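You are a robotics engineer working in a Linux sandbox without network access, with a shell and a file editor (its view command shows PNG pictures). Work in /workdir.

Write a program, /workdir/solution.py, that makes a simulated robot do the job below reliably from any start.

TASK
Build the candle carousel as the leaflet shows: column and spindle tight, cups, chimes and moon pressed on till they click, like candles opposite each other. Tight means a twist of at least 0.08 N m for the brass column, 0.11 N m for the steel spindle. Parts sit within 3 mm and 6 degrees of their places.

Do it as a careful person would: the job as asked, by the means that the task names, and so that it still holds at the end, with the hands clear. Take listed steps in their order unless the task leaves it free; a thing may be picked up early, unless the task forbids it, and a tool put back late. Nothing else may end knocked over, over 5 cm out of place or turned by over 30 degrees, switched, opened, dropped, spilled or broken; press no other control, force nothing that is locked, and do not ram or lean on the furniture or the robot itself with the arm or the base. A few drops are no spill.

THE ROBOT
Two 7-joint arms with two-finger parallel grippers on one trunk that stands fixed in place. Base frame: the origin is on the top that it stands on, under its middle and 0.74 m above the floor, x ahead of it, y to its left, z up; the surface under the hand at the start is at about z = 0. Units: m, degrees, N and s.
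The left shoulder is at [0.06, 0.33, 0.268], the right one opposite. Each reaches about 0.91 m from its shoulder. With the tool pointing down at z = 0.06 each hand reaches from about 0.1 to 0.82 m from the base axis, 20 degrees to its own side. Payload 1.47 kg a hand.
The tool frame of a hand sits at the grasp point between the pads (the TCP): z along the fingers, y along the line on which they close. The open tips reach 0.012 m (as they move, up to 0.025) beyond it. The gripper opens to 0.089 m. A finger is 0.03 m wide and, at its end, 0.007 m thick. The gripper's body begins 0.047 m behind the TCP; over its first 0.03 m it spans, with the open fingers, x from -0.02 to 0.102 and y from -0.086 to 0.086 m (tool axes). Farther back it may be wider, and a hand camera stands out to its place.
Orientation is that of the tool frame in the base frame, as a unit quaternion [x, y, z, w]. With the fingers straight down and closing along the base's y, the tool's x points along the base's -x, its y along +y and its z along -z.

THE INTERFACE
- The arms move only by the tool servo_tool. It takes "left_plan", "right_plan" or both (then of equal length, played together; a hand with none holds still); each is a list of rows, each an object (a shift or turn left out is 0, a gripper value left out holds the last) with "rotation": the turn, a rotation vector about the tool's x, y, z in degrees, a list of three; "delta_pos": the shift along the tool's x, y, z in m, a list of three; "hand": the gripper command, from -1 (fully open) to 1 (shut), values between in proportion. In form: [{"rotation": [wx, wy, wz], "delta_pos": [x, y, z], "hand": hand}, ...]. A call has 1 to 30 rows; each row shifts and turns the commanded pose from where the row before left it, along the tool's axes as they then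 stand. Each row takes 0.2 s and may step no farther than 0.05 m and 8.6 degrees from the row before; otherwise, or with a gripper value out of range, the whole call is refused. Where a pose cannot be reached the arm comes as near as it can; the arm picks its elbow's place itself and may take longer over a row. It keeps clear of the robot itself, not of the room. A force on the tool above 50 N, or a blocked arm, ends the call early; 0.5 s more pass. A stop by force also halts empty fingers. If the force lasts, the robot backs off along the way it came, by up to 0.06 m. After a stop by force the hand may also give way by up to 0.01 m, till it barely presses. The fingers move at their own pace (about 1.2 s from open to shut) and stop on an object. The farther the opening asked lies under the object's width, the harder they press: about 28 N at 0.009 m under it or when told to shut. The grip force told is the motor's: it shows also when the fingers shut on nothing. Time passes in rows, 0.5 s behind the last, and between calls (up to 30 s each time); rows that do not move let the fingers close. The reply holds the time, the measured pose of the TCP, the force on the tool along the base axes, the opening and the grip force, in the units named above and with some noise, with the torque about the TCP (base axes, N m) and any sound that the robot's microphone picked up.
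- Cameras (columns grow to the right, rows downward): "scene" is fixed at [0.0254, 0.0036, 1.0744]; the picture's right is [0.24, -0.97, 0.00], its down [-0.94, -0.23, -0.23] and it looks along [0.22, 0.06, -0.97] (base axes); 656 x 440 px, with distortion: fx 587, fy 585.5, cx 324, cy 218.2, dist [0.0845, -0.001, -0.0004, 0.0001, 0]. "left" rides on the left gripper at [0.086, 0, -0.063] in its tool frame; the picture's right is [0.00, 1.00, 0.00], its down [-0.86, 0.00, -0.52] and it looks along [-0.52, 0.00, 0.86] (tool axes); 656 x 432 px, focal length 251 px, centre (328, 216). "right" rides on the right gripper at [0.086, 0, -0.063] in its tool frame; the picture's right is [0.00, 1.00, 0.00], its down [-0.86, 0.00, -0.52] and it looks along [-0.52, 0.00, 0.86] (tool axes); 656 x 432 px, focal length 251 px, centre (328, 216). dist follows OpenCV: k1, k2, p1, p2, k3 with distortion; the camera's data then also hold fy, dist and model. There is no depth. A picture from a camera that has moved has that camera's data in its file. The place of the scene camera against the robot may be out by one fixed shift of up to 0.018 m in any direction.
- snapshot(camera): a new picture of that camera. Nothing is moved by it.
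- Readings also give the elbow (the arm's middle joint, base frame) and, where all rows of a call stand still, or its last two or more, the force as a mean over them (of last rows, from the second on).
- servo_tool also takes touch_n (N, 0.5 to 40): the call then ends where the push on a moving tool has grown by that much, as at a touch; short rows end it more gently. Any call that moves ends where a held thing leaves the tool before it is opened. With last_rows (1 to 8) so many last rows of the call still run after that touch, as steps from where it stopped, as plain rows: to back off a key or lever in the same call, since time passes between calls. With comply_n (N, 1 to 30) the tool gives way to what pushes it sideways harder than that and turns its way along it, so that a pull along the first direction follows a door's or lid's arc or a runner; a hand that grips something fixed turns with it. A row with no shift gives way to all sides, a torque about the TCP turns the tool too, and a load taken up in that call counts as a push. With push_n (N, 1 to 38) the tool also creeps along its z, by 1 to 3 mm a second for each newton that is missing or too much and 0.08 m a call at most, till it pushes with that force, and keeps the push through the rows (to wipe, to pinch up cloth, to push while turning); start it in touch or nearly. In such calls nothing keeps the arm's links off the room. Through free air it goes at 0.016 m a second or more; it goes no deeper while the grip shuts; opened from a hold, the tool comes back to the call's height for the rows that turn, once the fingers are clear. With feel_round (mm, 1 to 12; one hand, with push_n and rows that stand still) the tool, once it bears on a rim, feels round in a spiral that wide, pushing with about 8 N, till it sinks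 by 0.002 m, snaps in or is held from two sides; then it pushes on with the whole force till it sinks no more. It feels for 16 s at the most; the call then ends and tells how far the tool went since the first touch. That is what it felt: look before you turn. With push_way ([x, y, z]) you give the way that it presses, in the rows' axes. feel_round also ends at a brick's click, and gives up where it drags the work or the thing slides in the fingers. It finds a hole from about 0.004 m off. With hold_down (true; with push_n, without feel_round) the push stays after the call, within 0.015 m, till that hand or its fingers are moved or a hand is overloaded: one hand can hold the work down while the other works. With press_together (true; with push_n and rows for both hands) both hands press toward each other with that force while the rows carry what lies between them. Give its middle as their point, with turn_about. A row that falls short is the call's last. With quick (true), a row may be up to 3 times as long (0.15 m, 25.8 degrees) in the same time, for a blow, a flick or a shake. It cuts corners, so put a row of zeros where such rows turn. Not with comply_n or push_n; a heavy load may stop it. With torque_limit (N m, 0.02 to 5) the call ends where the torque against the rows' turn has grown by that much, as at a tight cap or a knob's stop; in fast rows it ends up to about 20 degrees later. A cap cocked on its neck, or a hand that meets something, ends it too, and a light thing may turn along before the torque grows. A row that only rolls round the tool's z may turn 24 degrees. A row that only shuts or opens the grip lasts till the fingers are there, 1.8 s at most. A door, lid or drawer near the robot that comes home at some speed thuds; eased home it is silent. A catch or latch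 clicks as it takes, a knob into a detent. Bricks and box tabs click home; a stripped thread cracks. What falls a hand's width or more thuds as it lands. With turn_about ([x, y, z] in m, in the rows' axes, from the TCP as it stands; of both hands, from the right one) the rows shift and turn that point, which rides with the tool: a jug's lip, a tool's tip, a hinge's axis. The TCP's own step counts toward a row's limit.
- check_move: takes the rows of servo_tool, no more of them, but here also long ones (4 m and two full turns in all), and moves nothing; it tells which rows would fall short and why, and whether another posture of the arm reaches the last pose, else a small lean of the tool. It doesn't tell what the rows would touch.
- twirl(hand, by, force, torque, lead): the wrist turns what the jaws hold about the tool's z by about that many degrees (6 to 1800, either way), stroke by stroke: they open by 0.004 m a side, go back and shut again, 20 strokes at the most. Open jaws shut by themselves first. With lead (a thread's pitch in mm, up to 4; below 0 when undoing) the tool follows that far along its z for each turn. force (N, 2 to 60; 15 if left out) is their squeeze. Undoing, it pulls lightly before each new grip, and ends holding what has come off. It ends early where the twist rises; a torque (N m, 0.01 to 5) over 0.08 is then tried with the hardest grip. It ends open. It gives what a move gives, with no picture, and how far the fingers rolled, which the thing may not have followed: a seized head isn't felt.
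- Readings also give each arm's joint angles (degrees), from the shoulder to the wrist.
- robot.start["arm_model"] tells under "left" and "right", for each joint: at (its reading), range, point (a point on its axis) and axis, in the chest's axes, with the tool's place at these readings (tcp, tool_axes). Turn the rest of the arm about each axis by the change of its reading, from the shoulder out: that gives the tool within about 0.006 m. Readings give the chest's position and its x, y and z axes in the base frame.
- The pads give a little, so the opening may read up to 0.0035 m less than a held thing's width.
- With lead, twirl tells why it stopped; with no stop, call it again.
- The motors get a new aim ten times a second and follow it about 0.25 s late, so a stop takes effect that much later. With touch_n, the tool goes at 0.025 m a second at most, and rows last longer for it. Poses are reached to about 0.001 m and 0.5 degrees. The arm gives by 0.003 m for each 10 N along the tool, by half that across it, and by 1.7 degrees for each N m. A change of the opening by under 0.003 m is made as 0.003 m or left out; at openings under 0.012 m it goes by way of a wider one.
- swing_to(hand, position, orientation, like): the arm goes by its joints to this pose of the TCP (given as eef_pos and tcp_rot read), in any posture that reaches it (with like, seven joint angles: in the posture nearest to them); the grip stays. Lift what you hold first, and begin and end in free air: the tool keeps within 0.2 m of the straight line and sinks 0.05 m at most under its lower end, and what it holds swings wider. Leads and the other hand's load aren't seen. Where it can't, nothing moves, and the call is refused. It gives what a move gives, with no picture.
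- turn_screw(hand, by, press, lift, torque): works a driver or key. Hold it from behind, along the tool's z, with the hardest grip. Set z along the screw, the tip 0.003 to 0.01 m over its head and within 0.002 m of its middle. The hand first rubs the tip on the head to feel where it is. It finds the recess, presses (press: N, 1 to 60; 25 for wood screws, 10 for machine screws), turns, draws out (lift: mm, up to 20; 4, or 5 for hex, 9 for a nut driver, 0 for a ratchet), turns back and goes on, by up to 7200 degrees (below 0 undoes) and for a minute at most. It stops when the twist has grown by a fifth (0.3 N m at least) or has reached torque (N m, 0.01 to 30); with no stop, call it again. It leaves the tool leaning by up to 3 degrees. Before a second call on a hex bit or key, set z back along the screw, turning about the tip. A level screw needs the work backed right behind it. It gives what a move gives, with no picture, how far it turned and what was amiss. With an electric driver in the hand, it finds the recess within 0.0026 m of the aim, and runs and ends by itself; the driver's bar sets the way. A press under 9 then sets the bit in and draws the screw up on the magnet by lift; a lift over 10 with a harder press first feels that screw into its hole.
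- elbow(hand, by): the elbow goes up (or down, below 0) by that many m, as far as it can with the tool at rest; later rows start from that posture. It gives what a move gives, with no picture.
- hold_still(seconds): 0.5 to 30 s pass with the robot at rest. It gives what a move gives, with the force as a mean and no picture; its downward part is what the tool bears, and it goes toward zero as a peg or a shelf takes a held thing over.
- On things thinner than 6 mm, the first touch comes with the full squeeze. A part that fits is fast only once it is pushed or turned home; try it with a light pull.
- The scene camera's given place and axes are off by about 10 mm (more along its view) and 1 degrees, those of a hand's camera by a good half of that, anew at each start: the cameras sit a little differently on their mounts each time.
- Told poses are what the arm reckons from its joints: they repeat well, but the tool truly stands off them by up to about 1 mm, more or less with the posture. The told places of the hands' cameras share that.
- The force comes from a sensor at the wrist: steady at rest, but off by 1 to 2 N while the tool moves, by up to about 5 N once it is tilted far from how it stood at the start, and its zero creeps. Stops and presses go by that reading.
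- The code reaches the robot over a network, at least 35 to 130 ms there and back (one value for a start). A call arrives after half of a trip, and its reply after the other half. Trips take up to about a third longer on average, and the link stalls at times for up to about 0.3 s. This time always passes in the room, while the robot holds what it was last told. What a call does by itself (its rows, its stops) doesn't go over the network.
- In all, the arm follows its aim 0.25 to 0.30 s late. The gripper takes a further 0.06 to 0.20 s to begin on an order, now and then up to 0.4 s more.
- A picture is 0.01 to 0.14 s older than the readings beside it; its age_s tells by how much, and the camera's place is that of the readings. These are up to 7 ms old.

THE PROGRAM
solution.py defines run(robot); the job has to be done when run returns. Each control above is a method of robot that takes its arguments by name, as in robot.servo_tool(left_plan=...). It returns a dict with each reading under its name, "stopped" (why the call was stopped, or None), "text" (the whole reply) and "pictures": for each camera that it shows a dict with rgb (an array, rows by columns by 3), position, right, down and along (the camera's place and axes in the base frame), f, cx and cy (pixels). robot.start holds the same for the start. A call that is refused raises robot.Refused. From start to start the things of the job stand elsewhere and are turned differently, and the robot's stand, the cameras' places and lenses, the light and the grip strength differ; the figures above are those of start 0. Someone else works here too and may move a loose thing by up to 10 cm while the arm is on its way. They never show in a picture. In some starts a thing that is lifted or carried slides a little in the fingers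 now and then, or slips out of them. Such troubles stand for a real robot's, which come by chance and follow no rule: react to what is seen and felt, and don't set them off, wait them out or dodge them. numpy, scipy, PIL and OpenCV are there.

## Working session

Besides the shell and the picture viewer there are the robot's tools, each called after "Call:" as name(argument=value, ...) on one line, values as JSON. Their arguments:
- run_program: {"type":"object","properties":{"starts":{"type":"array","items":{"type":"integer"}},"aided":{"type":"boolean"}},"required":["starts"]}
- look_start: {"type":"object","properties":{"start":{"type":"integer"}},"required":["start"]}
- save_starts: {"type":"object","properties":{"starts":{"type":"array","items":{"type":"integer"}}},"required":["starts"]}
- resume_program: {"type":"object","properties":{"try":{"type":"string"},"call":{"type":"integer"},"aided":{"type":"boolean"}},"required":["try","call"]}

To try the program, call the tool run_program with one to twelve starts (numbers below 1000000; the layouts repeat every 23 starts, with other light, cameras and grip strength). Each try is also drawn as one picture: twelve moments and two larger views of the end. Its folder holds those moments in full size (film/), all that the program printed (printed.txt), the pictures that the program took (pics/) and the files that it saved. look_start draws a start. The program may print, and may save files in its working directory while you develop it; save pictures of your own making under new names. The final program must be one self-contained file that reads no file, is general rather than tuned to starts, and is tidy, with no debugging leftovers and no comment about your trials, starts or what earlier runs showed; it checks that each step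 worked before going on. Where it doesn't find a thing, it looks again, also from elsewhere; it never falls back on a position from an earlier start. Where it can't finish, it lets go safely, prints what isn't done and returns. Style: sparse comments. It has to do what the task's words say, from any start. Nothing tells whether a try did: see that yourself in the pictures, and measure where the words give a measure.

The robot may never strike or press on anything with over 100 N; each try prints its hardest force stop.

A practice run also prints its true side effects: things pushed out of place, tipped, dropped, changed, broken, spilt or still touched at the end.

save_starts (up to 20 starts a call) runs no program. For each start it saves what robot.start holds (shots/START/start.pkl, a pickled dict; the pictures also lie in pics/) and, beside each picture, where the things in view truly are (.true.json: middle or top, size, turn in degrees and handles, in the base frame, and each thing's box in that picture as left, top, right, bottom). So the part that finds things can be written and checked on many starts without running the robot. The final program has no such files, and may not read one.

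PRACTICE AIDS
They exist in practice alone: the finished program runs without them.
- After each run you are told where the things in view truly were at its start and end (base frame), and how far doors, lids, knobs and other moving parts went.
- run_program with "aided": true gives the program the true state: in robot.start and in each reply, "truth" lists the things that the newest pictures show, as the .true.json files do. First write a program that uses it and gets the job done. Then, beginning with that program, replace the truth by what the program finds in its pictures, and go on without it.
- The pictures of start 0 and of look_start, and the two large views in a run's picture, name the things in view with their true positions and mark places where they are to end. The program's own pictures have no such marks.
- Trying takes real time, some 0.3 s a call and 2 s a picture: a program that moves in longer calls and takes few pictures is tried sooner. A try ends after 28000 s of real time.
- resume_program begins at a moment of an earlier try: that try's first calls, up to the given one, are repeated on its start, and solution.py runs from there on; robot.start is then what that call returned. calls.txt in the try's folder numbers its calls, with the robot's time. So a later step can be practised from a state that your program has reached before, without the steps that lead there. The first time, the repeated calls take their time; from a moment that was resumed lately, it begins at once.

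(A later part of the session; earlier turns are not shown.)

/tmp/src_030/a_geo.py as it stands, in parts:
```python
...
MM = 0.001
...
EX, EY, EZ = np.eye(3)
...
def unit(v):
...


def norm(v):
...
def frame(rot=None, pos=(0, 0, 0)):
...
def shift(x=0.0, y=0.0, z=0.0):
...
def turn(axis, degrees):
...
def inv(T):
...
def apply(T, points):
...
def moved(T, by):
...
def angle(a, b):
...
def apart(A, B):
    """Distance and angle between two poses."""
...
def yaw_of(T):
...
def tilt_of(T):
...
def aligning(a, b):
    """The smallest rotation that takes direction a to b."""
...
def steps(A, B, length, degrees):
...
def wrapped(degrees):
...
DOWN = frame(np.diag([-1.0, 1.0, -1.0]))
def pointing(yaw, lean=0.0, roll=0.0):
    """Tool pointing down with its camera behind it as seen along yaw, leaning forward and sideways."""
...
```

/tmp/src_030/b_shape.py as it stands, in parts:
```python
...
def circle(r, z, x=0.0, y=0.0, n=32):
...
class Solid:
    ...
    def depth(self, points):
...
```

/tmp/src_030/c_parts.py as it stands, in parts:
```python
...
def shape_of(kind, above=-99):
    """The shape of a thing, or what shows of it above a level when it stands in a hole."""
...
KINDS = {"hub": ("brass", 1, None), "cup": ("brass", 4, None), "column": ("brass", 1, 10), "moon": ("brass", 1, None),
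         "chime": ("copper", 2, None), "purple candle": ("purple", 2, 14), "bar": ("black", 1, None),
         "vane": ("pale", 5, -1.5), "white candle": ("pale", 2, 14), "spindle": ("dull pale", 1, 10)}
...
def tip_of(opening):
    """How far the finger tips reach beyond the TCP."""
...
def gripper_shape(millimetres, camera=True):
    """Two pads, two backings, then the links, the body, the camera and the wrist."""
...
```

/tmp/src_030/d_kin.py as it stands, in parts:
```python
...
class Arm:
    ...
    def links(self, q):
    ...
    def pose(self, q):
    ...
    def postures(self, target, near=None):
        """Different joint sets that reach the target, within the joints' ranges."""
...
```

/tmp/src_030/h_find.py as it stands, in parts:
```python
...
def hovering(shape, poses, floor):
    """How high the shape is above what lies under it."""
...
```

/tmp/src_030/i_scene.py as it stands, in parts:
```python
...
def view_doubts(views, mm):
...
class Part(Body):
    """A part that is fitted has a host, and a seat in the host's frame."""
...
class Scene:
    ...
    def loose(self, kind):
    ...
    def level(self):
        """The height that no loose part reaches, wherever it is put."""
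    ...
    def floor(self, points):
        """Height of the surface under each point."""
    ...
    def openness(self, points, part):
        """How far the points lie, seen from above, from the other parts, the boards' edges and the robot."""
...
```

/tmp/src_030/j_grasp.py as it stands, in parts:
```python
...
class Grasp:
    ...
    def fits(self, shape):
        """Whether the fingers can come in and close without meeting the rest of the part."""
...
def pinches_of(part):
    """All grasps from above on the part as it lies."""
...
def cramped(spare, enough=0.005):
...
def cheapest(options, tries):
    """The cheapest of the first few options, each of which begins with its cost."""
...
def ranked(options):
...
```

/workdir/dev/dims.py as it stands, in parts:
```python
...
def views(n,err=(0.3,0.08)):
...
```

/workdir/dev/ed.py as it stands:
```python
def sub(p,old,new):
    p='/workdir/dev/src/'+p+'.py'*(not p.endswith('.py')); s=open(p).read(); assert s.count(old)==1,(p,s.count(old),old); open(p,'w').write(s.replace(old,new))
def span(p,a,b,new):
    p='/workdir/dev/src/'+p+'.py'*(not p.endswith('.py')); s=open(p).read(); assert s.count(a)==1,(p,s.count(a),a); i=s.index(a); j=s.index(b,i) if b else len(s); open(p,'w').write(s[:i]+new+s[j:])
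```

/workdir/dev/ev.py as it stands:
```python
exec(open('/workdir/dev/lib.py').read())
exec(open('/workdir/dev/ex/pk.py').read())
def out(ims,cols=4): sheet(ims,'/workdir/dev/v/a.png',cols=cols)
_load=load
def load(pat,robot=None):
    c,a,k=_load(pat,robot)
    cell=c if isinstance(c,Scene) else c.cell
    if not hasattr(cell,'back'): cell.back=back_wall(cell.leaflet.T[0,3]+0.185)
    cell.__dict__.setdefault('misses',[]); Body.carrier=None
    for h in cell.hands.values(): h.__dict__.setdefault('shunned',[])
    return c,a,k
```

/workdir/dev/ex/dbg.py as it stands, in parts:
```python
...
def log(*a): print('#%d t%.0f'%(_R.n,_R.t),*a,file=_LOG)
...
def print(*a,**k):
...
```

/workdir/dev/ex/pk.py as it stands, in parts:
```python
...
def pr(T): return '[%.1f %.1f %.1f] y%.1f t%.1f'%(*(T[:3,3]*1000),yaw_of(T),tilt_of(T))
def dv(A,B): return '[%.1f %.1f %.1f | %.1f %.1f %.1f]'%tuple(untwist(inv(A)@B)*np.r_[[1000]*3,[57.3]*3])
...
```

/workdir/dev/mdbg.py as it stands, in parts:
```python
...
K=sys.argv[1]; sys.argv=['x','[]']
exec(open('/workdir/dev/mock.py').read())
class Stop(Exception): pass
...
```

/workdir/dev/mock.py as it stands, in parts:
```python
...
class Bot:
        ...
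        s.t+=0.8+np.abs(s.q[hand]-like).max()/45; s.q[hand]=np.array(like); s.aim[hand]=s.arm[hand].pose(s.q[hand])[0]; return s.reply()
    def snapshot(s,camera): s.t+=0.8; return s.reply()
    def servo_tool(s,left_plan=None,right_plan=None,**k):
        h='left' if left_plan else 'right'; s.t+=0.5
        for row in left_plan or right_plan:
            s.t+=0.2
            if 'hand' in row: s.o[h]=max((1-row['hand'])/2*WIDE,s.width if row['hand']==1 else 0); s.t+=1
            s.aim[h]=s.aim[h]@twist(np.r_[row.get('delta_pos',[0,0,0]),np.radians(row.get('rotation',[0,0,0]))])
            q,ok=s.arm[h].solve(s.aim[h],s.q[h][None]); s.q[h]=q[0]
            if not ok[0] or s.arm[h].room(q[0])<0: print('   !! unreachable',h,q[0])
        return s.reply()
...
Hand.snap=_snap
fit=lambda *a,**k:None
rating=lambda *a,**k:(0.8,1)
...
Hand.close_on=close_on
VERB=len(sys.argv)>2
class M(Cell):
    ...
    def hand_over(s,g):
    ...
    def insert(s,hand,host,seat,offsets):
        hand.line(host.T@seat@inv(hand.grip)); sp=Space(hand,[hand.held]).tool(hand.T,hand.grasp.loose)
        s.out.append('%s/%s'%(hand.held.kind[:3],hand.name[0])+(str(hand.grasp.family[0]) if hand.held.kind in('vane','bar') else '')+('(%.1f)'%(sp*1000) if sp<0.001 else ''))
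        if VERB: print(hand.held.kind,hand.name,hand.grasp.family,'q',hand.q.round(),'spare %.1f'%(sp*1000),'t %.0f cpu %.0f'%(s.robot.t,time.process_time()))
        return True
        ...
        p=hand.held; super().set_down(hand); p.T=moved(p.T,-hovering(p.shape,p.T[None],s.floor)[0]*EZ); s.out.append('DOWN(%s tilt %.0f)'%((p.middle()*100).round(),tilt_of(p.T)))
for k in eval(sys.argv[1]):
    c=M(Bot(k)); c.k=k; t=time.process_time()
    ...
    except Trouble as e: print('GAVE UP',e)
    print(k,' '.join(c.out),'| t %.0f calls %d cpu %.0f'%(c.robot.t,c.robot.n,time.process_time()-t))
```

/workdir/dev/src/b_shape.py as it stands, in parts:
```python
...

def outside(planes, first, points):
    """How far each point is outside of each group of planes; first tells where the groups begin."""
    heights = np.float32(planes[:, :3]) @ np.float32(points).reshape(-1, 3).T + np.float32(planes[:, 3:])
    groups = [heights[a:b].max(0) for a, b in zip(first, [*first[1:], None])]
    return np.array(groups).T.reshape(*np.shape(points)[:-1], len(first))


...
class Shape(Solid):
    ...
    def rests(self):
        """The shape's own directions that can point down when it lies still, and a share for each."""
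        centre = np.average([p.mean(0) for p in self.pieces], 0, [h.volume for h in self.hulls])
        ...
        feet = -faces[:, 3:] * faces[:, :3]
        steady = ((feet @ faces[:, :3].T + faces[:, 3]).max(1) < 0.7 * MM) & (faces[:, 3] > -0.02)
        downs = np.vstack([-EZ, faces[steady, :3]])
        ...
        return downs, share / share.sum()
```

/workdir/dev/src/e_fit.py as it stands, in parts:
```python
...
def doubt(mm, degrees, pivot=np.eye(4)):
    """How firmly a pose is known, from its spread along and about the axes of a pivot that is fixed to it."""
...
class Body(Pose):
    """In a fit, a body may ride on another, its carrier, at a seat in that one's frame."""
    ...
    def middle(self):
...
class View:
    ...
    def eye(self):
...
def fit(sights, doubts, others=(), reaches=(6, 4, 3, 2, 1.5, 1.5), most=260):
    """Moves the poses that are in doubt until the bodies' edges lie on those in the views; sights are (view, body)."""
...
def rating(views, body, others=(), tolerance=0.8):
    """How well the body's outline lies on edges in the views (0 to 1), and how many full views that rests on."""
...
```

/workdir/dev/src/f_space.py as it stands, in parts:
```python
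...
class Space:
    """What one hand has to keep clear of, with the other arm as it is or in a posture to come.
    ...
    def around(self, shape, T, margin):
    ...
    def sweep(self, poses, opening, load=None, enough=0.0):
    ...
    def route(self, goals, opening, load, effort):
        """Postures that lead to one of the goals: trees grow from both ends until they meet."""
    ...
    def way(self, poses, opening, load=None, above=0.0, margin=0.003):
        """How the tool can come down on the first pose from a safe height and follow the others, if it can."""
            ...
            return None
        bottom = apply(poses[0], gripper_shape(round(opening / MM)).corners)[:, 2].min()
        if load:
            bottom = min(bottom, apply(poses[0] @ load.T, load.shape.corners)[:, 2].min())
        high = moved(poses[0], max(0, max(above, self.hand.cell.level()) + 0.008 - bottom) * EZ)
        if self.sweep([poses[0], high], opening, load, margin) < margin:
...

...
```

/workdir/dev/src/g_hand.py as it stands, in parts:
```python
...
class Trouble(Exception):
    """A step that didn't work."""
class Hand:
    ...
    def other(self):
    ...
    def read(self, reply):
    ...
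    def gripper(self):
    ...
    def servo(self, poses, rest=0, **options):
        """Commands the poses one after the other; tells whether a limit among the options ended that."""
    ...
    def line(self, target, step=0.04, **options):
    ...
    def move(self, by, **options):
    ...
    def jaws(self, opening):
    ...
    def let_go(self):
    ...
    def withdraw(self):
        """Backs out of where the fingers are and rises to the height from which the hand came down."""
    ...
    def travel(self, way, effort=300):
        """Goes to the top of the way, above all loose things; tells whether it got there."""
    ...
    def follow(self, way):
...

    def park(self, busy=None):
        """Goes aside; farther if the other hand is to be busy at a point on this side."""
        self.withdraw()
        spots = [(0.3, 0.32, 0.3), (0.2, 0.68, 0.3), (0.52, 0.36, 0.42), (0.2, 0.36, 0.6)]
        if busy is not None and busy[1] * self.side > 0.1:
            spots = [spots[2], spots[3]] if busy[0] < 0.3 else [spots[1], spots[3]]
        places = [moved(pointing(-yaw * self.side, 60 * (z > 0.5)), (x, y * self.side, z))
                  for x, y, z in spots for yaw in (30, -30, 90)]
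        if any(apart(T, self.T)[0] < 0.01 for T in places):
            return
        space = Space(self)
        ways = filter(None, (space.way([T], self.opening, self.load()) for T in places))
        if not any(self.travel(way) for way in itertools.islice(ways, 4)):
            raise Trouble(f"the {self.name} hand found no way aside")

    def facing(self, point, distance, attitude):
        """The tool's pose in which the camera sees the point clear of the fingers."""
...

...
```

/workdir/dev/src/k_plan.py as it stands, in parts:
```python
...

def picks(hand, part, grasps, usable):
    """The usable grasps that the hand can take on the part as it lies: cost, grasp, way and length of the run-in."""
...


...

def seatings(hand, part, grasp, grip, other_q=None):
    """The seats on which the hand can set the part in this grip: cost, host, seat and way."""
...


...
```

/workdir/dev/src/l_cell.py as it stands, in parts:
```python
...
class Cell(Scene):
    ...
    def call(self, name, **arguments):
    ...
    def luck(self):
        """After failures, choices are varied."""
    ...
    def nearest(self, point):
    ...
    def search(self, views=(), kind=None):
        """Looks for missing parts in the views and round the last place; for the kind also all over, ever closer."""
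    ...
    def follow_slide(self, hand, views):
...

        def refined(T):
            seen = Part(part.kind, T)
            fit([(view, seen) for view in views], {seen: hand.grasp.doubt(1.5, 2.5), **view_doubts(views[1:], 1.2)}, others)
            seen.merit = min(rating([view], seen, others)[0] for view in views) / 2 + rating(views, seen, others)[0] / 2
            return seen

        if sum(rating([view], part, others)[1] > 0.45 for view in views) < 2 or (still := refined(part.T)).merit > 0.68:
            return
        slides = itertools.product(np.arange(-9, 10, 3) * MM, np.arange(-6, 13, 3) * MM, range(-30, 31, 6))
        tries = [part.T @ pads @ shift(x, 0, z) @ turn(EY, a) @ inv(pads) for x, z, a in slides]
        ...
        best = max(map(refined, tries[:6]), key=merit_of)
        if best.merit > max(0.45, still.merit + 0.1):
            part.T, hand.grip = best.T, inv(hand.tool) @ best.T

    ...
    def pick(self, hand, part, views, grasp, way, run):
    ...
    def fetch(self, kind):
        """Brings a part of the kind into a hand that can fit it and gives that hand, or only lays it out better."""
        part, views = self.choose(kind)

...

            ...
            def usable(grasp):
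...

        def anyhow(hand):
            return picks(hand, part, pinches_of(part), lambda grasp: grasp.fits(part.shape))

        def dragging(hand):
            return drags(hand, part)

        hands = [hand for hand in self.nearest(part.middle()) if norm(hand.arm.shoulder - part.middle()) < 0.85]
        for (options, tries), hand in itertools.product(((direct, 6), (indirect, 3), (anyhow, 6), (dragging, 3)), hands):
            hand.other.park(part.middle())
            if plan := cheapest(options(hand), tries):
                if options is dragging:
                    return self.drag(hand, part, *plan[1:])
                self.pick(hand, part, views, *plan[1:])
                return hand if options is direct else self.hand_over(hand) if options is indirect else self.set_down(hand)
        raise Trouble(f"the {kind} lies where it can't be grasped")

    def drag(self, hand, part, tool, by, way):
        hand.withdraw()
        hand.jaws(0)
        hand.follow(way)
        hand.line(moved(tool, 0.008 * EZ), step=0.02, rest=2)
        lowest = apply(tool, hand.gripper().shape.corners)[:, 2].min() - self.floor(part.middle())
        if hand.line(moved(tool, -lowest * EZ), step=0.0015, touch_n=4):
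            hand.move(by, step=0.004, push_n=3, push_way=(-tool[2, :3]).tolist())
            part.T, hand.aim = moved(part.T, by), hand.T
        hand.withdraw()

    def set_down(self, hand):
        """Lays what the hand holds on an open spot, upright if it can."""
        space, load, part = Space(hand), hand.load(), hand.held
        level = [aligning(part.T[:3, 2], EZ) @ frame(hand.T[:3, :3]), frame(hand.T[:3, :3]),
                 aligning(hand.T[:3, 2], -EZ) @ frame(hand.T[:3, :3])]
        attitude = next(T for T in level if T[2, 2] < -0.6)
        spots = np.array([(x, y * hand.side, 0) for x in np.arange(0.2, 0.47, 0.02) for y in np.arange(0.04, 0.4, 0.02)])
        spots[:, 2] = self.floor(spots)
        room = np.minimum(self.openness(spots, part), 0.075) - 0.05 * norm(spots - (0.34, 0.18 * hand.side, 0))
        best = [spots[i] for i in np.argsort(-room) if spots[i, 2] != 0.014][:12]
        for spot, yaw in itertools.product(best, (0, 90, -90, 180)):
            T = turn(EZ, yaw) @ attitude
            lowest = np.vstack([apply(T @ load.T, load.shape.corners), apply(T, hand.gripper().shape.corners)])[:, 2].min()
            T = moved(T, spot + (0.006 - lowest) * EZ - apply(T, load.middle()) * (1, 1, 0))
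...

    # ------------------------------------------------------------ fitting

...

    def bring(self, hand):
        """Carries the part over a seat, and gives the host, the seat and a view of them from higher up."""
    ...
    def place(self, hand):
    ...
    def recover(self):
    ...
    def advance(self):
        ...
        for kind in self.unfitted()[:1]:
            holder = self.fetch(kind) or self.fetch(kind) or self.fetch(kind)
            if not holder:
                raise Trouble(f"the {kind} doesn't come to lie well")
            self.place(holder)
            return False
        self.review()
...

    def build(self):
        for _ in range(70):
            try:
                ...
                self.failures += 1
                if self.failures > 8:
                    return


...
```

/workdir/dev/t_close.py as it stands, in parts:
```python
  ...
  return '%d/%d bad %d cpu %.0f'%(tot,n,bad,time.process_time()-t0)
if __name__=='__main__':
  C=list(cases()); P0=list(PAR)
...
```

```bash
cd /workdir && cat > /tmp/e1.py <<'EOF'
exec(open('/workdir/dev/ed.py').read())
sub('l_cell','''        def refined(T):
            seen = Part(part.kind, T)
            fit([(view, seen) for view in views], {seen: hand.grasp.doubt(1.5, 2.5), **view_doubts(views[1:], 1.2)}, others)
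            seen.merit = min(rating([view], seen, others)[0] for view in views) / 2 + rating(views, seen, others)[0] / 2
            return seen
''','''        def refined(T):
            seen, errors = Part(part.kind, T), view_doubts(views[1:], 1.2)
            fit([(view, seen) for view in views], {seen: hand.grasp.doubt(1.5, 2.5), **errors}, others)
            seen.merit = min(rating([view], seen, others)[0] for view in views) / 2 + rating(views, seen, others)[0] / 2
            seen.merit -= np.dot(apart(part.T @ pads, seen.T @ pads), (5, 0.004))
            for error in errors:
                error.T = np.eye(4)
            return seen
''')
sub('l_cell','''or (still := refined(part.T)).merit > 0.68:''','''or (still := refined(part.T)).merit > 0.65:''')
sub('l_cell','''        if best.merit > max(0.45, still.merit + 0.1):''','''        if best.merit > max(0.42, still.merit + 0.08):''')
EOF
python3 /tmp/e1.py
cat > /tmp/t.py <<'EOF'
exec(open('/workdir/dev/ev.py').read())
np.set_printoptions(precision=2)
for kind in KINDS:
    d,s=shape_of(kind).rests
    if shape_of(kind).turned:
        print(kind,[(np.round(x,2).tolist(),round(y,2)) for x,y in zip(d,s)][:14],len(d))
    else: print(kind,sorted(set(np.round(angle(d,-EZ)).tolist())))
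EOF
python3 /tmp/t.py | cut -c1-700; grep -n "def hovering" -A8 dev/src/h_find.py; grep -n "def lying" -A32 dev/src/h_find.py
```

```text
hub [([-0.0, -0.0, -1.0], np.float64(0.75)), ([0.0, -0.0, -1.0], np.float64(0.25))] 2
cup [0.0, 56.0, 57.0, 90.0, 113.0, 180.0]
column [0.0, 90.0]
moon [([-0.0, -0.0, -1.0], np.float64(0.21)), ([-0.99, -0.0, -0.15], np.float64(0.03)), ([-0.98, -0.13, -0.16], np.float64(0.02)), ([-0.98, 0.13, -0.16], np.float64(0.02)), ([-0.91, -0.38, -0.15], np.float64(0.02)), ([-0.91, 0.38, -0.15], np.float64(0.02)), ([-0.79, -0.6, -0.11], np.float64(0.02)), ([-0.79, 0.6, -0.11], np.float64(0.02)), ([-0.61, -0.79, -0.05], np.float64(0.02)), ([-0.61, 0.79, -0.05], np.float64(0.02)), ([-0.46, -0.89, -0.0], np.float64(0.01)), ([-0.46, 0.89, -0.0], np.float64(0.01)), ([-0.38, -0.92, 0.0], np.float64(0.01)), ([-0.38, 0.92, 0.0], np.float64(0.01))] 53
chime [0.0, 114.0, 180.0]
purple candle [0.0, 90.0]
bar [([-0.0, -0.0, -1.0], np.float64(0.21)), ([-0.07, -1.0, 0.0], np.float64(0.07)), ([-0.07, 1.0, 0.0], np.float64(0.07)), ([-0.0, -0.54, 0.84], np.float64(0.14)), ([-0.0, -0.0, -1.0], np.float64(0.07)), ([-0.0, -0.0, 1.0], np.float64(0.14)), ([0.0, 0.54, 0.84], np.float64(0.14)), ([0.07, -1.0, 0.0], np.float64(0.07)), ([0.07, 1.0, 0.0], np.float64(0.07))] 9
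vane [([-0.0, -0.0, -1.0], np.float64(0.21)), ([-0.19, -0.98, -0.0], np.float64(0.17)), ([-0.19, 0.98, -0.0], np.float64(0.06)), ([-0.0, -0.76, 0.65], np.float64(0.02)), ([0.0, 0.93, -0.38], np.float64(0.04)), ([0.03, -0.71, 0.71], np.float64(0.02)), ([0.06, 0.88, -0.47], np.float64(0.03)), ([0.1, -0.56, 0.82], np.float64(0.02)), ([0.1, -0.36, 0.93], np.float64(0.02)), ([0.1, -0.54, -0.84], np.float64(0.17)), ([0.1, -0.53, 0.84], np.float64(0.02)), ([0.1, -0.4, 0.91], np.float64(0.02)), ([0.11, -0.47, 0.88], np.float64(0.02)), ([0.21, 0.67, -0.72], np.float64(0.03))] 18
white candle [0.0, 90.0]
spindle [0.0, 90.0]
163:def hovering(shape, poses, floor):
164-    """How high the shape is above what lies under it."""
165-    corners = shape.skin[::1 + len(shape.skin) // 80] @ poses[:, :3, :3].transpose(0, 2, 1) + poses[:, None, :3, 3]
166-    return (corners[..., 2] - floor(corners)).min(1)
114:    def lying(self, kind, seed, floor, effort):
115-        """Likely shapes and poses of a part at the seed: upright, in a hole, in its other rests, and leaning."""
116-        whole, level, found = shape_of(kind), KINDS[kind][2], []
117-        downs, share = whole.rests
118-        ways = [(whole, True, 0, 1), (whole, False, 0, 2), (whole, False, 0.4, 1)]
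119-        if level and floor(seed) > 0.016:
120-            ways.append((shape_of(kind, level), True, 0, 1))
121-        for shape, upright, scatter, keep in ways:
122-            n = (600 if shape.turned else 200) * effort ** 2 // (1 + upright)
123-            down = unit(downs[self.rng.choice(len(downs), n, p=share) * (not upright)] + scatter * self.rng.normal(size=(n, 3)))
124-            tilts = Rotation.from_rotvec(unit(np.cross(down, -EZ) + (1e-9, 0, 0)) * np.radians(angle(down, -EZ))[:, None])
125-            poses = np.tile(np.eye(4), (n, 1, 1))
126-            poses[:, :3, :3] = (Rotation.from_euler("z", self.rng.uniform(0, 7, (n, 1))) * tilts).as_matrix()
127-            inner = (shape.middle + shape.skin[self.rng.integers(len(shape.skin), size=n)]) / 2
128-            poses[:, :3, 3] = seed + 0.004 * self.rng.normal(size=(n, 3)) - (poses[:, :3, :3] @ inner[:, :, None])[..., 0]
129-            poses[:, 2, 3] -= hovering(shape, poses, floor)
130-            sigma = spread((6, 6, 5), 20) if scatter else spread((6, 6, 0), (0, 0, 20) if upright else (6, 6, 20))
131-            poses, scores = self.climb(shape, poses, sigma, 0.004, 3 * effort * keep)
132-            found += [(score, shape, T) for score, T in zip(scores[:keep], poses)]
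133-        return [(shape, T) for score, shape, T in found if score > max(0, 0.65 * max(f[0] for f in found))]
134-
135-    def spun(self, shape, T):
136-        """Likely poses that come of T by a good turn about one of the shape's own axes."""
137-        axes = T[:3, :3].T[self.rng.integers(3 if shape.turned else 2, size=400)]
138-        step = np.c_[0.003 * self.rng.normal(size=(400, 3)), axes * self.rng.uniform(0.5, 5.8, (400, 1))]
139-        poses = jogged(np.tile(T, (400, 1, 1)), shape.skin.mean(0), step)
140-        return self.climb(shape, poses, spread(4, 20), 0.003, 8)[0][:3]
141-
142-    def parted(self, body, others):
143-        """The share of the body's outline along which the material ends."""
144-        shares = []
145-        for i, view in enumerate(self.views):
146-            index, trust = view.contour(body, others, 140)
```

```bash
cd /workdir && cat > /tmp/e1.py <<'EOF'
exec(open('/workdir/dev/ed.py').read())
sub('b_shape','(faces[:, 3] > -0.02)','(faces[:, 3] > -0.023)')
span('k_plan','def picks(','def seatings(','''def picks(hand, part, grasps, usable, extra=lambda grasp: 0):
    """The usable grasps that the hand can take on the part as it lies: cost, grasp, way and length of the run-in."""
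    cell, space, options = hand.cell, Space(hand, skip=[part]), []
    resting = moved(part.T, np.clip(-hovering(part.shape, part.T[None], cell.floor)[0], 0, 0.002) * EZ)
    for grasp in grasps:
        tool = resting @ grasp.T
        if tool[2, 2] < -0.35 and (spare := space.tool(tool, grasp.width)) > 0:
            if (spare := min(spare, space.tool(tool, grasp.wide))) > 0:
                cost = grasp.cost + 2 * (1 + tool[2, 2]) + cramped(spare) / 2 + extra(grasp) + cell.luck()
                options.append((cost + abs(wrapped(yaw_of(tool @ inv(hand.T)))) / 360, grasp, tool))
    for cost, grasp, tool in (option for option in ranked(options) if usable(option[1])):
        hang = lowest(gripper_shape(round(grasp.width / MM)), tool) - lowest(part.shape, part.T)
        for run in (0.03, 0.1):
            start = tool @ shift(0, 0, -run)
            if space.sweep([tool, start], grasp.wide) > 0:
                poses = [start, tool, moved(tool, 0.06 * EZ)]
                if way := space.way(poses, grasp.wide, above=cell.level() + max(0, hang), margin=0.001):
                    yield cost + way.cost, grasp, way, run
                    break


def righting(part, grasp, grip):
    """The tool's attitude in which it can stand the part up, or so nearly that it settles upright; None if there is none."""
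    full = frame((aligning(part.T[:3, 2], EZ) @ part.T @ inv(grip))[:3, :3])
    plumb = aligning(full[:3, 2], -EZ) @ full
    for T in [full, *steps(full, plumb, 1, 6)[:3]]:
        if T[2, 2] < -0.5 and lowest(shape_of(part.kind), T @ grip) < lowest(gripper_shape(round(grasp.wide / MM)), T) + 0.002:
            return T
    return None


def drags(hand, part):
    """Where the shut fingertips can bear on the part, over its feet, to draw it into the open: cost, pose, shift and way."""
    cell, space, skin, shut = hand.cell, Space(hand, skip=[part]), part.skin(), gripper_shape(0)
    feet = skin[skin[:, 2] < skin[:, 2].min() + 0.0015, :2]
    support = cKDTree(cell.rng.dirichlet(np.full(len(feet), 2 / len(feet)), 600) @ feet)
    shifts = circle(0.05, 0, n=16)
    shifts = [by for by in shifts if min(space.around(part.shape, moved(part.T, s * by + 0.004 * EZ), 0) for s in (0.2, 0.6, 1)) > 0]
    options = []
    for point, yaw, lean, aside in itertools.product(part.skin(60), range(0, 360, 15), (0, 20, 35, 45), (-0.004, 0.004)):
        attitude = pointing(yaw, lean)
        tool = moved(attitude, point - apply(attitude, (0.015 if lean else 2.5 * aside, aside, tip_of(0))))
        if shut.depth(apply(inv(tool), skin)).min() > -MM and (spare := space.tool(tool, 0)) > 0:
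            cost = 300 * support.query(point[:2])[0] + 40 * point[2] + lean / 25 + cramped(spare) / 2
            options.append((cost + cell.luck(), tool))
    shifts.sort(key=lambda by: cell.luck() / 100 - cell.openness(skin + by, part).mean())
    for cost, tool in ranked(options):
        for by in shifts[:4]:
            end = moved(tool, by)
            if space.sweep([tool, end, moved(end, 0.08 * EZ)], 0) > 0 and (way := space.way([tool, end], 0, margin=-MM)):
                yield cost + way.cost, tool, by, way
                break


''')
sub('b_shape','''def outside(planes''','''def lowest(shape, T):
    return apply(T, shape.corners)[:, 2].min()


def outside(planes''')
sub('f_space','''        bottom = apply(poses[0], gripper_shape(round(opening / MM)).corners)[:, 2].min()
        if load:
            bottom = min(bottom, apply(poses[0] @ load.T, load.shape.corners)[:, 2].min())
''','''        bottom = lowest(gripper_shape(round(opening / MM)), poses[0])
        if load:
            bottom = min(bottom, lowest(load.shape, poses[0] @ load.T))
''')
sub('l_cell','''        """Brings a part of the kind into a hand that can fit it and gives that hand, or only lays it out better."""''',
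'''        """Brings a part of the kind into a hand that can fit it, and gives that hand."""''')
span('l_cell','        def anyhow(hand):','    # ------------------------------------------------------------ fitting','''        def anyhow(hand):
            return picks(hand, part, pinches_of(part), lambda grasp: grasp.fits(part.shape),
                         lambda grasp: 3 * (righting(part, grasp, inv(grasp.T)) is None))

        def dragging(hand):
            return drags(hand, part)

        hands = [hand for hand in self.nearest(part.middle()) if norm(hand.arm.shoulder - part.middle()) < 0.85]
        for (options, tries), hand in itertools.product(((direct, 6), (indirect, 3), (anyhow, 6), (dragging, 3)), hands):
            hand.other.park(part.middle())
            if plan := cheapest(options(hand), tries):
                if options is dragging:
                    self.drag(hand, part, *plan[1:])
                    raise Trouble(f"the {kind} had to be drawn into the open")
                self.pick(hand, part, views, *plan[1:])
                if options is anyhow:
                    raise Trouble(f"the {kind} has to be laid down anew")
                return hand if options is direct else self.hand_over(hand)
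        raise Trouble(f"the {kind} lies where it can't be grasped")

    def drag(self, hand, part, tool, by, way):
        hand.withdraw()
        hand.jaws(0)
        hand.follow(way)
        hand.line(moved(tool, 0.008 * EZ), step=0.02, rest=2)
        room = lowest(hand.gripper().shape, tool) - self.floor(part.middle())
        if hand.line(moved(tool, -room * EZ), step=0.0015, touch_n=4):
            hand.servo([hand.aim] * 4 + steps(hand.aim, moved(hand.aim, by), 0.003, 8), push_n=3, push_way=(-tool[2, :3]).tolist())
            part.T, hand.aim = moved(part.T, by), hand.T
        hand.withdraw()

    def set_down(self, hand):
        """Lays what the hand holds on an open spot: upright if it can, and else turned round."""
        space, load, part = Space(hand), hand.load(), hand.held
        attitude = righting(part, hand.grasp, hand.grip)
        if attitude is None:
            attitude = turn(EZ, self.rng.uniform(-120, 120)) @ frame(hand.T[:3, :3])
            attitude = attitude if attitude[2, 2] < -0.6 else aligning(attitude[:3, 2], -EZ) @ attitude
        spots = np.array([(x, y * hand.side, 0) for x in np.arange(0.2, 0.47, 0.02) for y in np.arange(0.04, 0.4, 0.02)])
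        spots[:, 2] = self.floor(spots)
        room = np.minimum(self.openness(spots, part), 0.075) - 0.05 * norm(spots - (0.34, 0.18 * hand.side, 0))
        best = [spots[i] for i in np.argsort(-room) if spots[i, 2] != 0.014][:12]
        for spot, yaw in itertools.product(best, (0, 90, -90, 180)):
            T = turn(EZ, yaw) @ attitude
            bottom = min(lowest(load.shape, T @ load.T), lowest(hand.gripper().shape, T))
            T = moved(T, spot + (0.006 - bottom) * EZ - apply(T, load.middle()) * (1, 1, 0))
            if (way := space.way([T], hand.grasp.wide, load)) and hand.travel(way):
                if hand.line(T, step=0.005, rest=2, touch_n=5) and hand.T[2, 3] > T[2, 3] + 0.02:
                    continue
                hand.move(-0.03 * EZ, step=0.002, touch_n=3)
                hand.let_go()
                hand.backing = 0.03
                return hand.withdraw()
        raise Trouble(f"there is no place to lay the {part.kind} down")

''')
sub('l_cell','''            holder = self.fetch(kind) or self.fetch(kind) or self.fetch(kind)
            if not holder:
                raise Trouble(f"the {kind} doesn't come to lie well")
            self.place(holder)
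''','''            self.place(self.fetch(kind))
''')
sub('l_cell','for _ in range(70):','for _ in range(90):')
sub('l_cell','if self.failures > 8:','if self.failures > 12:')
EOF
python3 /tmp/e1.py
cat > dev/t_drop.py <<'EOF'
exec(open('/workdir/dev/mock.py').read().split("for k in eval(sys.argv[1])")[0].replace("VERB=len(sys.argv)>2","VERB=0"))
exec(open('/workdir/dev/ex/pk.py').read()); Body.carrier=None
import re
def com(shape): return np.average([p.mean(0) for p in shape.pieces],0,[h.volume for h in shape.hulls])
def settle_(p,c,rng):
    m=com(p.shape); P=p.shape.corners-m; d=-p.T[2,:3].copy(); d0=d.copy(); h=lambda d:(P@d.T).max(0)
    for s in [0.04]*120+[0.01]*30:
        t=unit(d+s*rng.normal(size=(40,3))); i=h(t).argmin()
        if h(t[i:i+1])[0]<h(d[None])[0]: d=t[i]
    w=apply(p.T,m); p.T=shift(*w)@aligning(p.T[:3,:3]@d,-EZ)@shift(*-w)@p.T
    p.T=moved(p.T,-hovering(p.shape,p.T[None],c.floor)[0]*EZ)
def set_down(s,hand):
    p=hand.held; Cell.set_down(s,hand); settle_(p,s,s.rng); s.out.append('DOWN(tilt %.0f)'%tilt_of(p.T))
M.set_down=set_down
def drag(s,hand,part,tool,by,way):
    T=part.T; Cell.drag(s,hand,part,tool,by,way); part.T=moved(T,by); settle_(part,s,s.rng); s.out.append('DRAG(lean %.0f)'%tilt_of(tool@inv(DOWN)))
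M.drag=drag
M.search=lambda s,*a,**k:None
def case(seed,kinds=None):
    rng=np.random.default_rng(seed); k=rng.choice([0,3,4,5,13,14,17,18,19,21])
    kind=rng.choice(kinds or ['column','bar','spindle','chime','chime','cup','cup','cup','purple candle','white candle','hub','vane','vane','vane','moon'])
    ns=[int(m) for m in re.findall(r'#(\d+) t\d+ > fetch '+kind,open('/workdir/runs/030_start%d/log.txt'%k).read())]
    c,a,_=load('030_start%d/ev/%04d_fetch.pkl'%(k,rng.choice(ns))); c.__class__=M; c.robot=b=Bot(k); c.out=[]; c.rng=rng; c.failures=1
    for n,h in c.hands.items(): b.q[n]=h.q; b.o[n]=h.opening; b.aim[n]=b.arm[n].pose(h.q)[0]; h.aim=None; h.sag=np.eye(4); h.backing=h.ceiling=0
    c.call('snapshot',camera='left')
    for h in c.hands.values(): h.park()
    p=c.loose(kind)[0]; home=p.middle(); c.parts=[q for q in c.parts if q is p or q not in c.loose(kind)]; p.shape=shape_of(kind)
    sp=Space(c.hands['left'],skip=[p])
    for _ in range(300):
        s=rng.random(); at=home+(c.base.middle()-home)*s*1.1+rng.normal(size=3)*0.05
        p.T=moved(frame(Rotation.random(random_state=rng).as_matrix()),at); settle_(p,c,rng)
        f=c.floor(p.skin())
        if f.min()==f.max() and sp.around(p.shape,moved(p.T,0.003*EZ),0)>0.001 and c.openness(p.skin(),p).min()>0.002 or f.min()==0.014 and sp.around(p.shape,moved(p.T,0.003*EZ),0)>0.001: break
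    return c,p,k
if __name__=='__main__' and len(sys.argv)>1:
  print=lambda *a,**k:c.out.append('['+a[0][13:-1].replace('the ','')[:45]+']') if not re.search('drawn|anew',a[0]) else None
  import builtins
  for seed in eval(sys.argv[1]):
    c,p,k=case(seed,eval(sys.argv[2]) if len(sys.argv)>2 else None); t=time.process_time(); T0=p.T; ok=False
    info='%d s%d %s tilt %.0f floor %.0f open %.0f:'%(seed,k,p.kind,tilt_of(p.T),c.floor(p.middle())*1000,c.openness(p.skin(),p).min()*1000)
    for i in range(6):
        try:
            c.recover(); h=c.fetch(p.kind); c.bring(h); ok=True; break
        except Trouble as e: print('Trouble: %s.'%e); c.failures+=1
    builtins.print('ok  ' if ok else 'FAIL',info,' '.join(c.out),'cpu %.0f'%(time.process_time()-t),flush=True)
EOF
sed -i 's/^fit=lambda \*a,\*\*k:None/fit=lambda *a,**k:None; Body.carrier=None/' dev/mock.py
export OMP_NUM_THREADS=1; (timeout 500 python3 dev/t_drop.py "range(0,60)" > /tmp/a.txt 2>&1 & timeout 500 python3 dev/t_drop.py "range(60,120)" > /tmp/b.txt 2>&1; wait); cat /tmp/a.txt /tmp/b.txt | wc -l; cat /tmp/a.txt /tmp/b.txt | grep -E "FAIL|DOWN|DRAG|\[[a-z]|Error|File" | cut -c1-220
```

```text
6
FAIL 1 s13 cup tilt 113 floor 18 open 37: [left hand found no way aside] [left hand found no way aside] [left hand found no way aside] [left hand found no way aside] [left hand found no way aside] [left hand found no way
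ok   60 s3 chime tilt 114 floor 18 open 2: [abl] [abl] HO[ 38 -22  12] cpu 3
ok   61 s13 cup tilt 113 floor 0 open 12: [abl] [abl] [abl] [abl] [abl] [abl] [abl] [abl] [abl] [abl] [abl] [abl] [abl] [abl] [abl] [abl] [abl] [abl] [abl] [abl] [abl] [abl] [abl] [abl] [abl] [abl] [abl] [abl] [abl] [abl
ok   62 s13 white candle tilt 90 floor 0 open 21: [right hand found no free way] DOWN(tilt 90) HO[ 38 -26  13] cpu 48
FAIL 63 s13 purple candle tilt 90 floor 18 open 39: [left hand found no way aside] [left hand found no way aside] [left hand found no way aside] [left hand found no way aside] [left hand found no way aside] [left hand fo
```

```bash
cd /workdir && cat > /tmp/t.py <<'EOF'
import sys; sys.argv=sys.argv[:1]
exec(open('/workdir/dev/t_drop.py').read())
c,p,k=case(1)
for n,h in c.hands.items():
    print(n,h.q.round(),pr(h.T),pr(h.arm.pose(h.q)[0]),Space(h).links(h.q[None])*1000, h.arm.shoulder, c.robot.arm[n].shoulder)
print(c.robot.start['chest position'],c.robot.start['chest axes'])
EOF
timeout 200 python3 /tmp/t.py; sed -n 1,45p dev/src/d_kin.py
```

```text
left [-17. -50.  13. 143.  10.  86. 140.] [300.0 320.0 300.0] y-81.5 t180.0 [300.0 320.0 300.0] y-81.7 t180.0 [31.7] [0.06 0.33 0.27] [0.06 0.33 0.27]
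right [ -5. -48.   5. 144.   4.  85. 148.] [300.1 -319.5 299.6] y-101.1 t179.9 [300.1 -319.5 299.6] y-101.1 t179.9 [50.] [ 0.06 -0.33  0.27] [ 0.06 -0.33  0.27]
[-0.0, 0.0, 0.2679] [[1.0, 0.0, 0.0], [0.0, 1.0, 0.0], [0.0, 0.0, 1.0]]


# ---------------------------------------------------------------- the arms

# Balls round the links of the stretched-out arm, from its shoulder: link, x, y, z, radius.
ARM_BALLS = np.array([
    (0, 0, 0, -0.24, 0.052), (0, 0, 0, -0.2, 0.052), (0, 0, 0, -0.16, 0.052), (0, 0, 0, -0.12, 0.052),
    (1, 0, 0, -0.08, 0.052), (1, 0, 0.01, -0.04, 0.054), (1, 0, 0, 0, 0.052), (1, 0, 0.04, 0, 0.052),
    (2, 0, 0.075, 0, 0.052), (2, 0, 0.075, 0.045, 0.048), (2, 0, 0.06, 0.085, 0.048), (2, 0, 0.02, 0.1, 0.05),
    (2, 0, 0, 0.125, 0.05), (2, 0, 0, 0.16, 0.05), (3, 0, 0, 0.2, 0.05), (3, 0.025, -0.005, 0.245, 0.052),
    (3, 0.0525, 0, 0.293, 0.05), (3, 0.0525, -0.04, 0.293, 0.05), (4, 0.0525, -0.075, 0.293, 0.05),
    (4, 0.025, -0.07, 0.33, 0.047), (4, 0, -0.045, 0.36, 0.047), (4, -0.025, -0.005, 0.38, 0.048),
    (4, -0.025, 0, 0.42, 0.047), (4, -0.025, 0, 0.46, 0.047), (5, -0.025, 0, 0.5, 0.046),
    (5, -0.025, -0.025, 0.53, 0.044), (5, -0.025, -0.06, 0.56, 0.038), (5, -0.025, -0.07, 0.6, 0.038),
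    (5, -0.025, -0.06, 0.6355, 0.044), (5, -0.025, -0.02, 0.6355, 0.044), (6, -0.025, 0.025, 0.6355, 0.044),
    (6, -0.063, 0.01, 0.64, 0.044), (6, -0.101, 0, 0.635, 0.044), (6, -0.101, 0, 0.665, 0.044),
    (6, -0.101, 0, 0.695, 0.044), (6, -0.101, 0, 0.725, 0.044)])
BALL_LINK = ARM_BALLS[:, 0].astype(int)
BALL_RADIUS = ARM_BALLS[:, 4]


class Arm:
    """Kinematics of one arm; joint angles in degrees, batched along the first axis."""

    def __init__(self, model, chest):
        back, points, axes = chest, [], []
        for point, axis, at in zip(np.array(model["point"]), unit(model["axis"]), model["at"]):
            points.append(apply(back, point))
            axes.append(back[:3, :3] @ axis)
            back = back @ shift(*point) @ turn(axis, -at) @ shift(*-point)
        self.tool = back @ frame(Rotation.from_matrix(np.array(model["tool_axes"]).T).as_matrix(), model["tcp"])
        self.points, self.axes = np.array(points), np.array(axes)
        self.spin = np.array([cross_matrix(w) for w in axes])
        self.spin2 = self.spin @ self.spin
        self.low, self.high = np.array(model["range"]).T
        self.shoulder = self.points[0]
        self.side = np.sign(self.axes[0, 2])
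        self.centres = self.shoulder + ARM_BALLS[:, 1:4] * (1, self.side, 1)

    def links(self, q):
        a = np.radians(q)[:, :, None, None]
        joint = np.zeros((len(q), 7, 4, 4))
        joint[..., :3, :3] = np.eye(3) + np.sin(a) * self.spin + (1 - np.cos(a)) * self.spin2
        joint[..., :3, 3] = self.points - (joint[..., :3, :3] @ self.points[:, :, None])[..., 0]
        joint[..., 3, 3] = 1
```

```bash
cd /workdir && cat > /tmp/t.py <<'EOF'
import sys; sys.argv=sys.argv[:1]
exec(open('/workdir/dev/t_drop.py').read())
c,p,k=case(1)
print(pr(p.T),c.wall.T[1,3])
h=c.hands['left']
try: c.fetch('cup')
except Trouble as e: traceback.print_exc()
sp=Space(h)
for x,y,z in [(0.2,0.68,0.3),(0.52,0.36,0.42),(0.2,0.36,0.6)]:
  for yaw in (30,-30,90):
    T=moved(pointing(-yaw,60*(z>.5)),(x,y,z)); w=sp.way([T],h.opening); print((x,y,z),yaw,'%.0f'%(sp.tool(T,h.opening)*1000),w and (round(w.cost,1),w.postures[0].round()), w and sp.route(w.postures[:3],h.opening,None,300) is not None)
EOF
timeout 300 python3 /tmp/t.py 2>&1 | cut -c1-170 | tail -24
```

```text
Traceback (most recent call last):
  File "/tmp/t.py", line 6, in <module>
    try: c.fetch('cup')
         ~~~~~~~^^^^^^^
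  File "/workdir/dev/src/l_cell.py", line 339, in fetch
    hand.other.park(part.middle())
    ~~~~~~~~~~~~~~~^^^^^^^^^^^^^^^
  File "/workdir/dev/src/g_hand.py", line 224, in park
    raise Trouble(f"the {self.name} hand found no way aside")
Trouble: the left hand found no way aside
[322.9 143.6 37.2] y98.2 t113.0 0.452
(0.2, 0.68, 0.3) 30 -254 None None
(0.2, 0.68, 0.3) -30 -254 None None
(0.2, 0.68, 0.3) 90 -253 None None
(0.52, 0.36, 0.42) 30 18 None None
(0.52, 0.36, 0.42) -30 25 None None
(0.52, 0.36, 0.42) 90 -22 None None
(0.2, 0.36, 0.6) 30 -70 None None
(0.2, 0.36, 0.6) -30 25 None None
(0.2, 0.36, 0.6) 90 -176 None None
```

```bash
cd /workdir && cat > /tmp/t.py <<'EOF'
import sys; sys.argv=sys.argv[:1]
exec(open('/workdir/dev/t_drop.py').read())
c,p,k=case(1)
h=c.hands['left']
for x,y,z,lean in [(0.52,0.36,0.42,0),(0.52,0.32,0.42,0),(0.5,0.32,0.5,30),(0.2,0.36,0.6,60),(0.2,0.32,0.6,60),(0.3,0.32,0.6,60),(0.36,0.32,0.58,60)]:
  r=[]
  for yaw in (30,0,-30,90):
    sp=Space(h);T=moved(pointing(-yaw,lean),(x,y,z)); w=sp.way([T],h.opening); q=h.arm.postures(T,h.q)
    r.append('%d: tool %.0f n%d links %.0f %s'%(yaw,sp.tool(T,h.opening)*1000,len(q),sp.links(q).max()*1000 if len(q) else -99,w and round(w.cost,1)))
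  print((x,y,z),' | '.join(r))
print(c.back.T[0,3],c.leaflet.T[:2,3])
EOF
timeout 300 python3 /tmp/t.py 2>&1 | cut -c1-200 | tail -24; grep -h "wall 0" runs/0{29,30}*/log.txt | sed 's/.*wall/wall/' | cut -c1-10 | sort | tr '\n' ' '
```

```text
(0.52, 0.36, 0.42) 30: tool 18 n16 links -13 None | 0: tool 20 n0 links -99 None | -30: tool 25 n16 links -13 None | 90: tool -22 n16 links -13 None
(0.52, 0.32, 0.42) 30: tool 25 n16 links 7 1.8 | 0: tool 25 n0 links -99 None | -30: tool 25 n16 links 7 2.9 | 90: tool 18 n16 links 7 1.8
(0.5, 0.32, 0.5) 30: tool 19 n21 links 7 1.6 | 0: tool 25 n15 links 50 0.4 | -30: tool 25 n19 links 50 1.5 | 90: tool -49 n16 links -80 None
(0.2, 0.36, 0.6) 30: tool -70 n14 links -69 None | 0: tool 20 n9 links 19 1.8 | -30: tool 25 n10 links -101 None | 90: tool -176 n14 links -176 None
(0.2, 0.32, 0.6) 30: tool -30 n12 links -29 None | 0: tool 25 n3 links 50 1.8 | -30: tool 25 n12 links -69 None | 90: tool -136 n14 links -138 None
(0.3, 0.32, 0.6) 30: tool -30 n22 links -29 None | 0: tool 25 n20 links 50 1.1 | -30: tool 25 n21 links 50 2.2 | 90: tool -136 n16 links -153 None
(0.36, 0.32, 0.58) 30: tool -30 n22 links -29 None | 0: tool 25 n21 links 50 1.0 | -30: tool 25 n22 links 50 2.0 | 90: tool -136 n16 links -155 None
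0.7066308613696783 [ 0.52 -0.13]
wall 0.450 wall 0.452 wall 0.500 wall 0.500 wall 0.500 wall 0.500 wall 0.502 wall 0.502 wall 0.502 wall 0.502 wall 0.596 wall 0.596 wall 0.596 wall 0.596 wall 0.596 wall 0.598 wall 0.598 wall 0.598 wall 0.642 wall 0.642 wall 0.644 wall 0.644 wall 0.646 wall 0.646 
```

```bash
cd /workdir && cat > /tmp/e1.py <<'EOF'
exec(open('/workdir/dev/ed.py').read())
span('g_hand','    def park(','    def facing(','''    def park(self, busy=None):
        """Goes aside; farther, where it can, if the other hand is to be busy at a point on this side."""
        self.withdraw()
        spots = [(0.3, 0.32, 0.3), (0.2, 0.68, 0.3), (0.52, 0.33, 0.44), (0.24, 0.33, 0.6)]
        if farther := busy is not None and busy[1] * self.side > 0.1:
            spots = [spots[2], spots[3]] if busy[0] < 0.3 else [spots[1], spots[3]]
        places = [moved(pointing(-yaw * self.side, 60 * (z > 0.5)), (x, y * self.side, z))
                  for x, y, z in spots for yaw in (30, -30, 90, 0)]
        if any(apart(T, self.T)[0] < 0.01 for T in places):
            return
        space = Space(self)
        ways = filter(None, (space.way([T], self.opening, self.load()) for T in places))
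        if not any(self.travel(way) for way in itertools.islice(ways, 4)) and not farther:
            raise Trouble(f"the {self.name} hand found no way aside")

''')
EOF
python3 /tmp/e1.py; sed -i "s/print('   !! unreachable',h,q\[0\])/s.bad=getattr(s,'bad',0)+1/" dev/mock.py; sed -i "s/'| t %.0f calls/'BAD%d'%c.robot.bad if hasattr(c.robot,'bad') else '','| t %.0f calls/" dev/mock.py; sed -i "s/' '.join(c.out),'cpu/' '.join(c.out),'BAD%d'%c.robot.bad if hasattr(c.robot,'bad') else '','cpu/" dev/t_drop.py
export OMP_NUM_THREADS=1; (timeout 560 python3 dev/t_drop.py "range(0,60)" > /tmp/a.txt 2>&1 & timeout 560 python3 dev/t_drop.py "range(60,120)" > /tmp/b.txt 2>&1; wait); cat /tmp/a.txt /tmp/b.txt | wc -l; cat /tmp/a.txt /tmp/b.txt | grep -E "FAIL|DOWN|DRAG|\[[a-z]|Error|File|BAD" | cut -c1-220;  cat /tmp/a.txt /tmp/b.txt | awk '{print $NF}' | tr '\n' ' '
```

```text
6
ok   1 s13 cup tilt 113 floor 18 open 37: HO[39  1 13] BAD9 cpu 6
ok   60 s3 chime tilt 114 floor 18 open 2: HO[ 38 -22  12] BAD2 cpu 3
ok   61 s13 cup tilt 113 floor 0 open 12: HO[ 30 -22  13] BAD31 cpu 4
ok   62 s13 white candle tilt 90 floor 0 open 21: [right hand found no free way] DOWN(tilt 90) HO[ 38 -26  13]  cpu 49
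FAIL 63 s13 purple candle tilt 90 floor 18 open 39: [left hand found no free way] [e is no place to lay purple candle down] [e is no place to lay purple candle down] [e is no place to lay purple candle down] [e is no pla
3 6 3 4 49 126 
```

```bash
cd /workdir && cat > /tmp/t.py <<'EOF'
import sys,faulthandler; sys.argv=sys.argv[:1]
exec(open('/workdir/dev/t_drop.py').read())
faulthandler.dump_traceback_later(50,exit=True)
c,p,k=case(2); print(k,p.kind,pr(p.T),flush=True)
for i in range(3):
    try: c.recover(); h=c.fetch(p.kind); print(c.out,flush=True); c.bring(h); break
    except Trouble as e: print(e,c.out,flush=True)
EOF
timeout 100 python3 /tmp/t.py 2>&1 | cut -c1-200 | tail -24
cat > /tmp/t.py <<'EOF'
import sys,faulthandler; sys.argv=sys.argv[:1]
exec(open('/workdir/dev/t_drop.py').read())
c,p,k=case(61); print(k,p.kind,pr(p.T),flush=True)
o=Bot.servo_tool
def st(s,**k):
    b=getattr(s,'bad',0); q=dict(s.q); r=o(s,**k); h='left' if 'left_plan' in k else 'right'
    if getattr(s,'bad',0)>b: print([f.name for f in traceback.extract_stack()][-7:-1],h,q[h].round(),s.q[h].round(),s.arm[h].room(s.q[h]).round(1),dv(s.aim[h],s.arm[h].pose(s.q[h])[0]))
    return r
Bot.servo_tool=st
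h=c.fetch(p.kind); c.bring(h)
EOF
timeout 100 python3 /tmp/t.py 2>&1 | cut -c1-250 | tail -8
```

```text
19 chime [182.1 71.6 16.3] y-55.0 t113.6
the left hand found no free way []
Timeout (0:00:50)!
Thread 0x00007f89d0140780 (most recent call first):
  File "/workdir/dev/src/b_shape.py", line 45 in outside
  File "/workdir/dev/src/b_shape.py", line 74 in depth
  File "/workdir/dev/src/f_space.py", line 41 in around
  File "/workdir/dev/src/f_space.py", line 47 in tool
  File "/workdir/dev/src/f_space.py", line 93 in <genexpr>
  File "/workdir/dev/src/f_space.py", line 93 in swing
  File "/workdir/dev/src/f_space.py", line 100 in free
  File "/workdir/dev/src/f_space.py", line 112 in sprout
  File "/workdir/dev/src/f_space.py", line 133 in route
  File "/workdir/dev/src/g_hand.py", line 197 in travel
  File "/workdir/dev/src/l_cell.py", line 376 in set_down
  File "<string>", line 13 in set_down
  File "/workdir/dev/src/l_cell.py", line 572 in recover
  File "/tmp/t.py", line 6 in <module>
13 cup [310.1 -0.3 19.1] y-76.9 t112.9
['fetch', 'pick', 'lift', 'line', 'servo', 'call'] right [ 13.   9.  36. 148.  43.  16. 152.] [ 27. 113.  65.  10.   0. 150. 240.] -65.3 [1.8 -10.8 23.5 | -1.5 -1.3 0.3]
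['pick', 'lift', 'move', 'line', 'servo', 'call'] right [ 27. 113.  65.  10.   0. 150. 240.] [ 25. 111.  68.  13.   0. 150. 243.] -68.2 [1.3 -7.8 17.9 | -1.1 -0.9 0.2]
['pick', 'withdraw', 'move', 'line', 'servo', 'call'] right [ 25. 111.  68.  13.   0. 150. 243.] [  5.  98.  74.  51.   7. 135. 260.] -84.7 [0.0 0.0 -0.0 | 0.0 -0.0 0.0]
```

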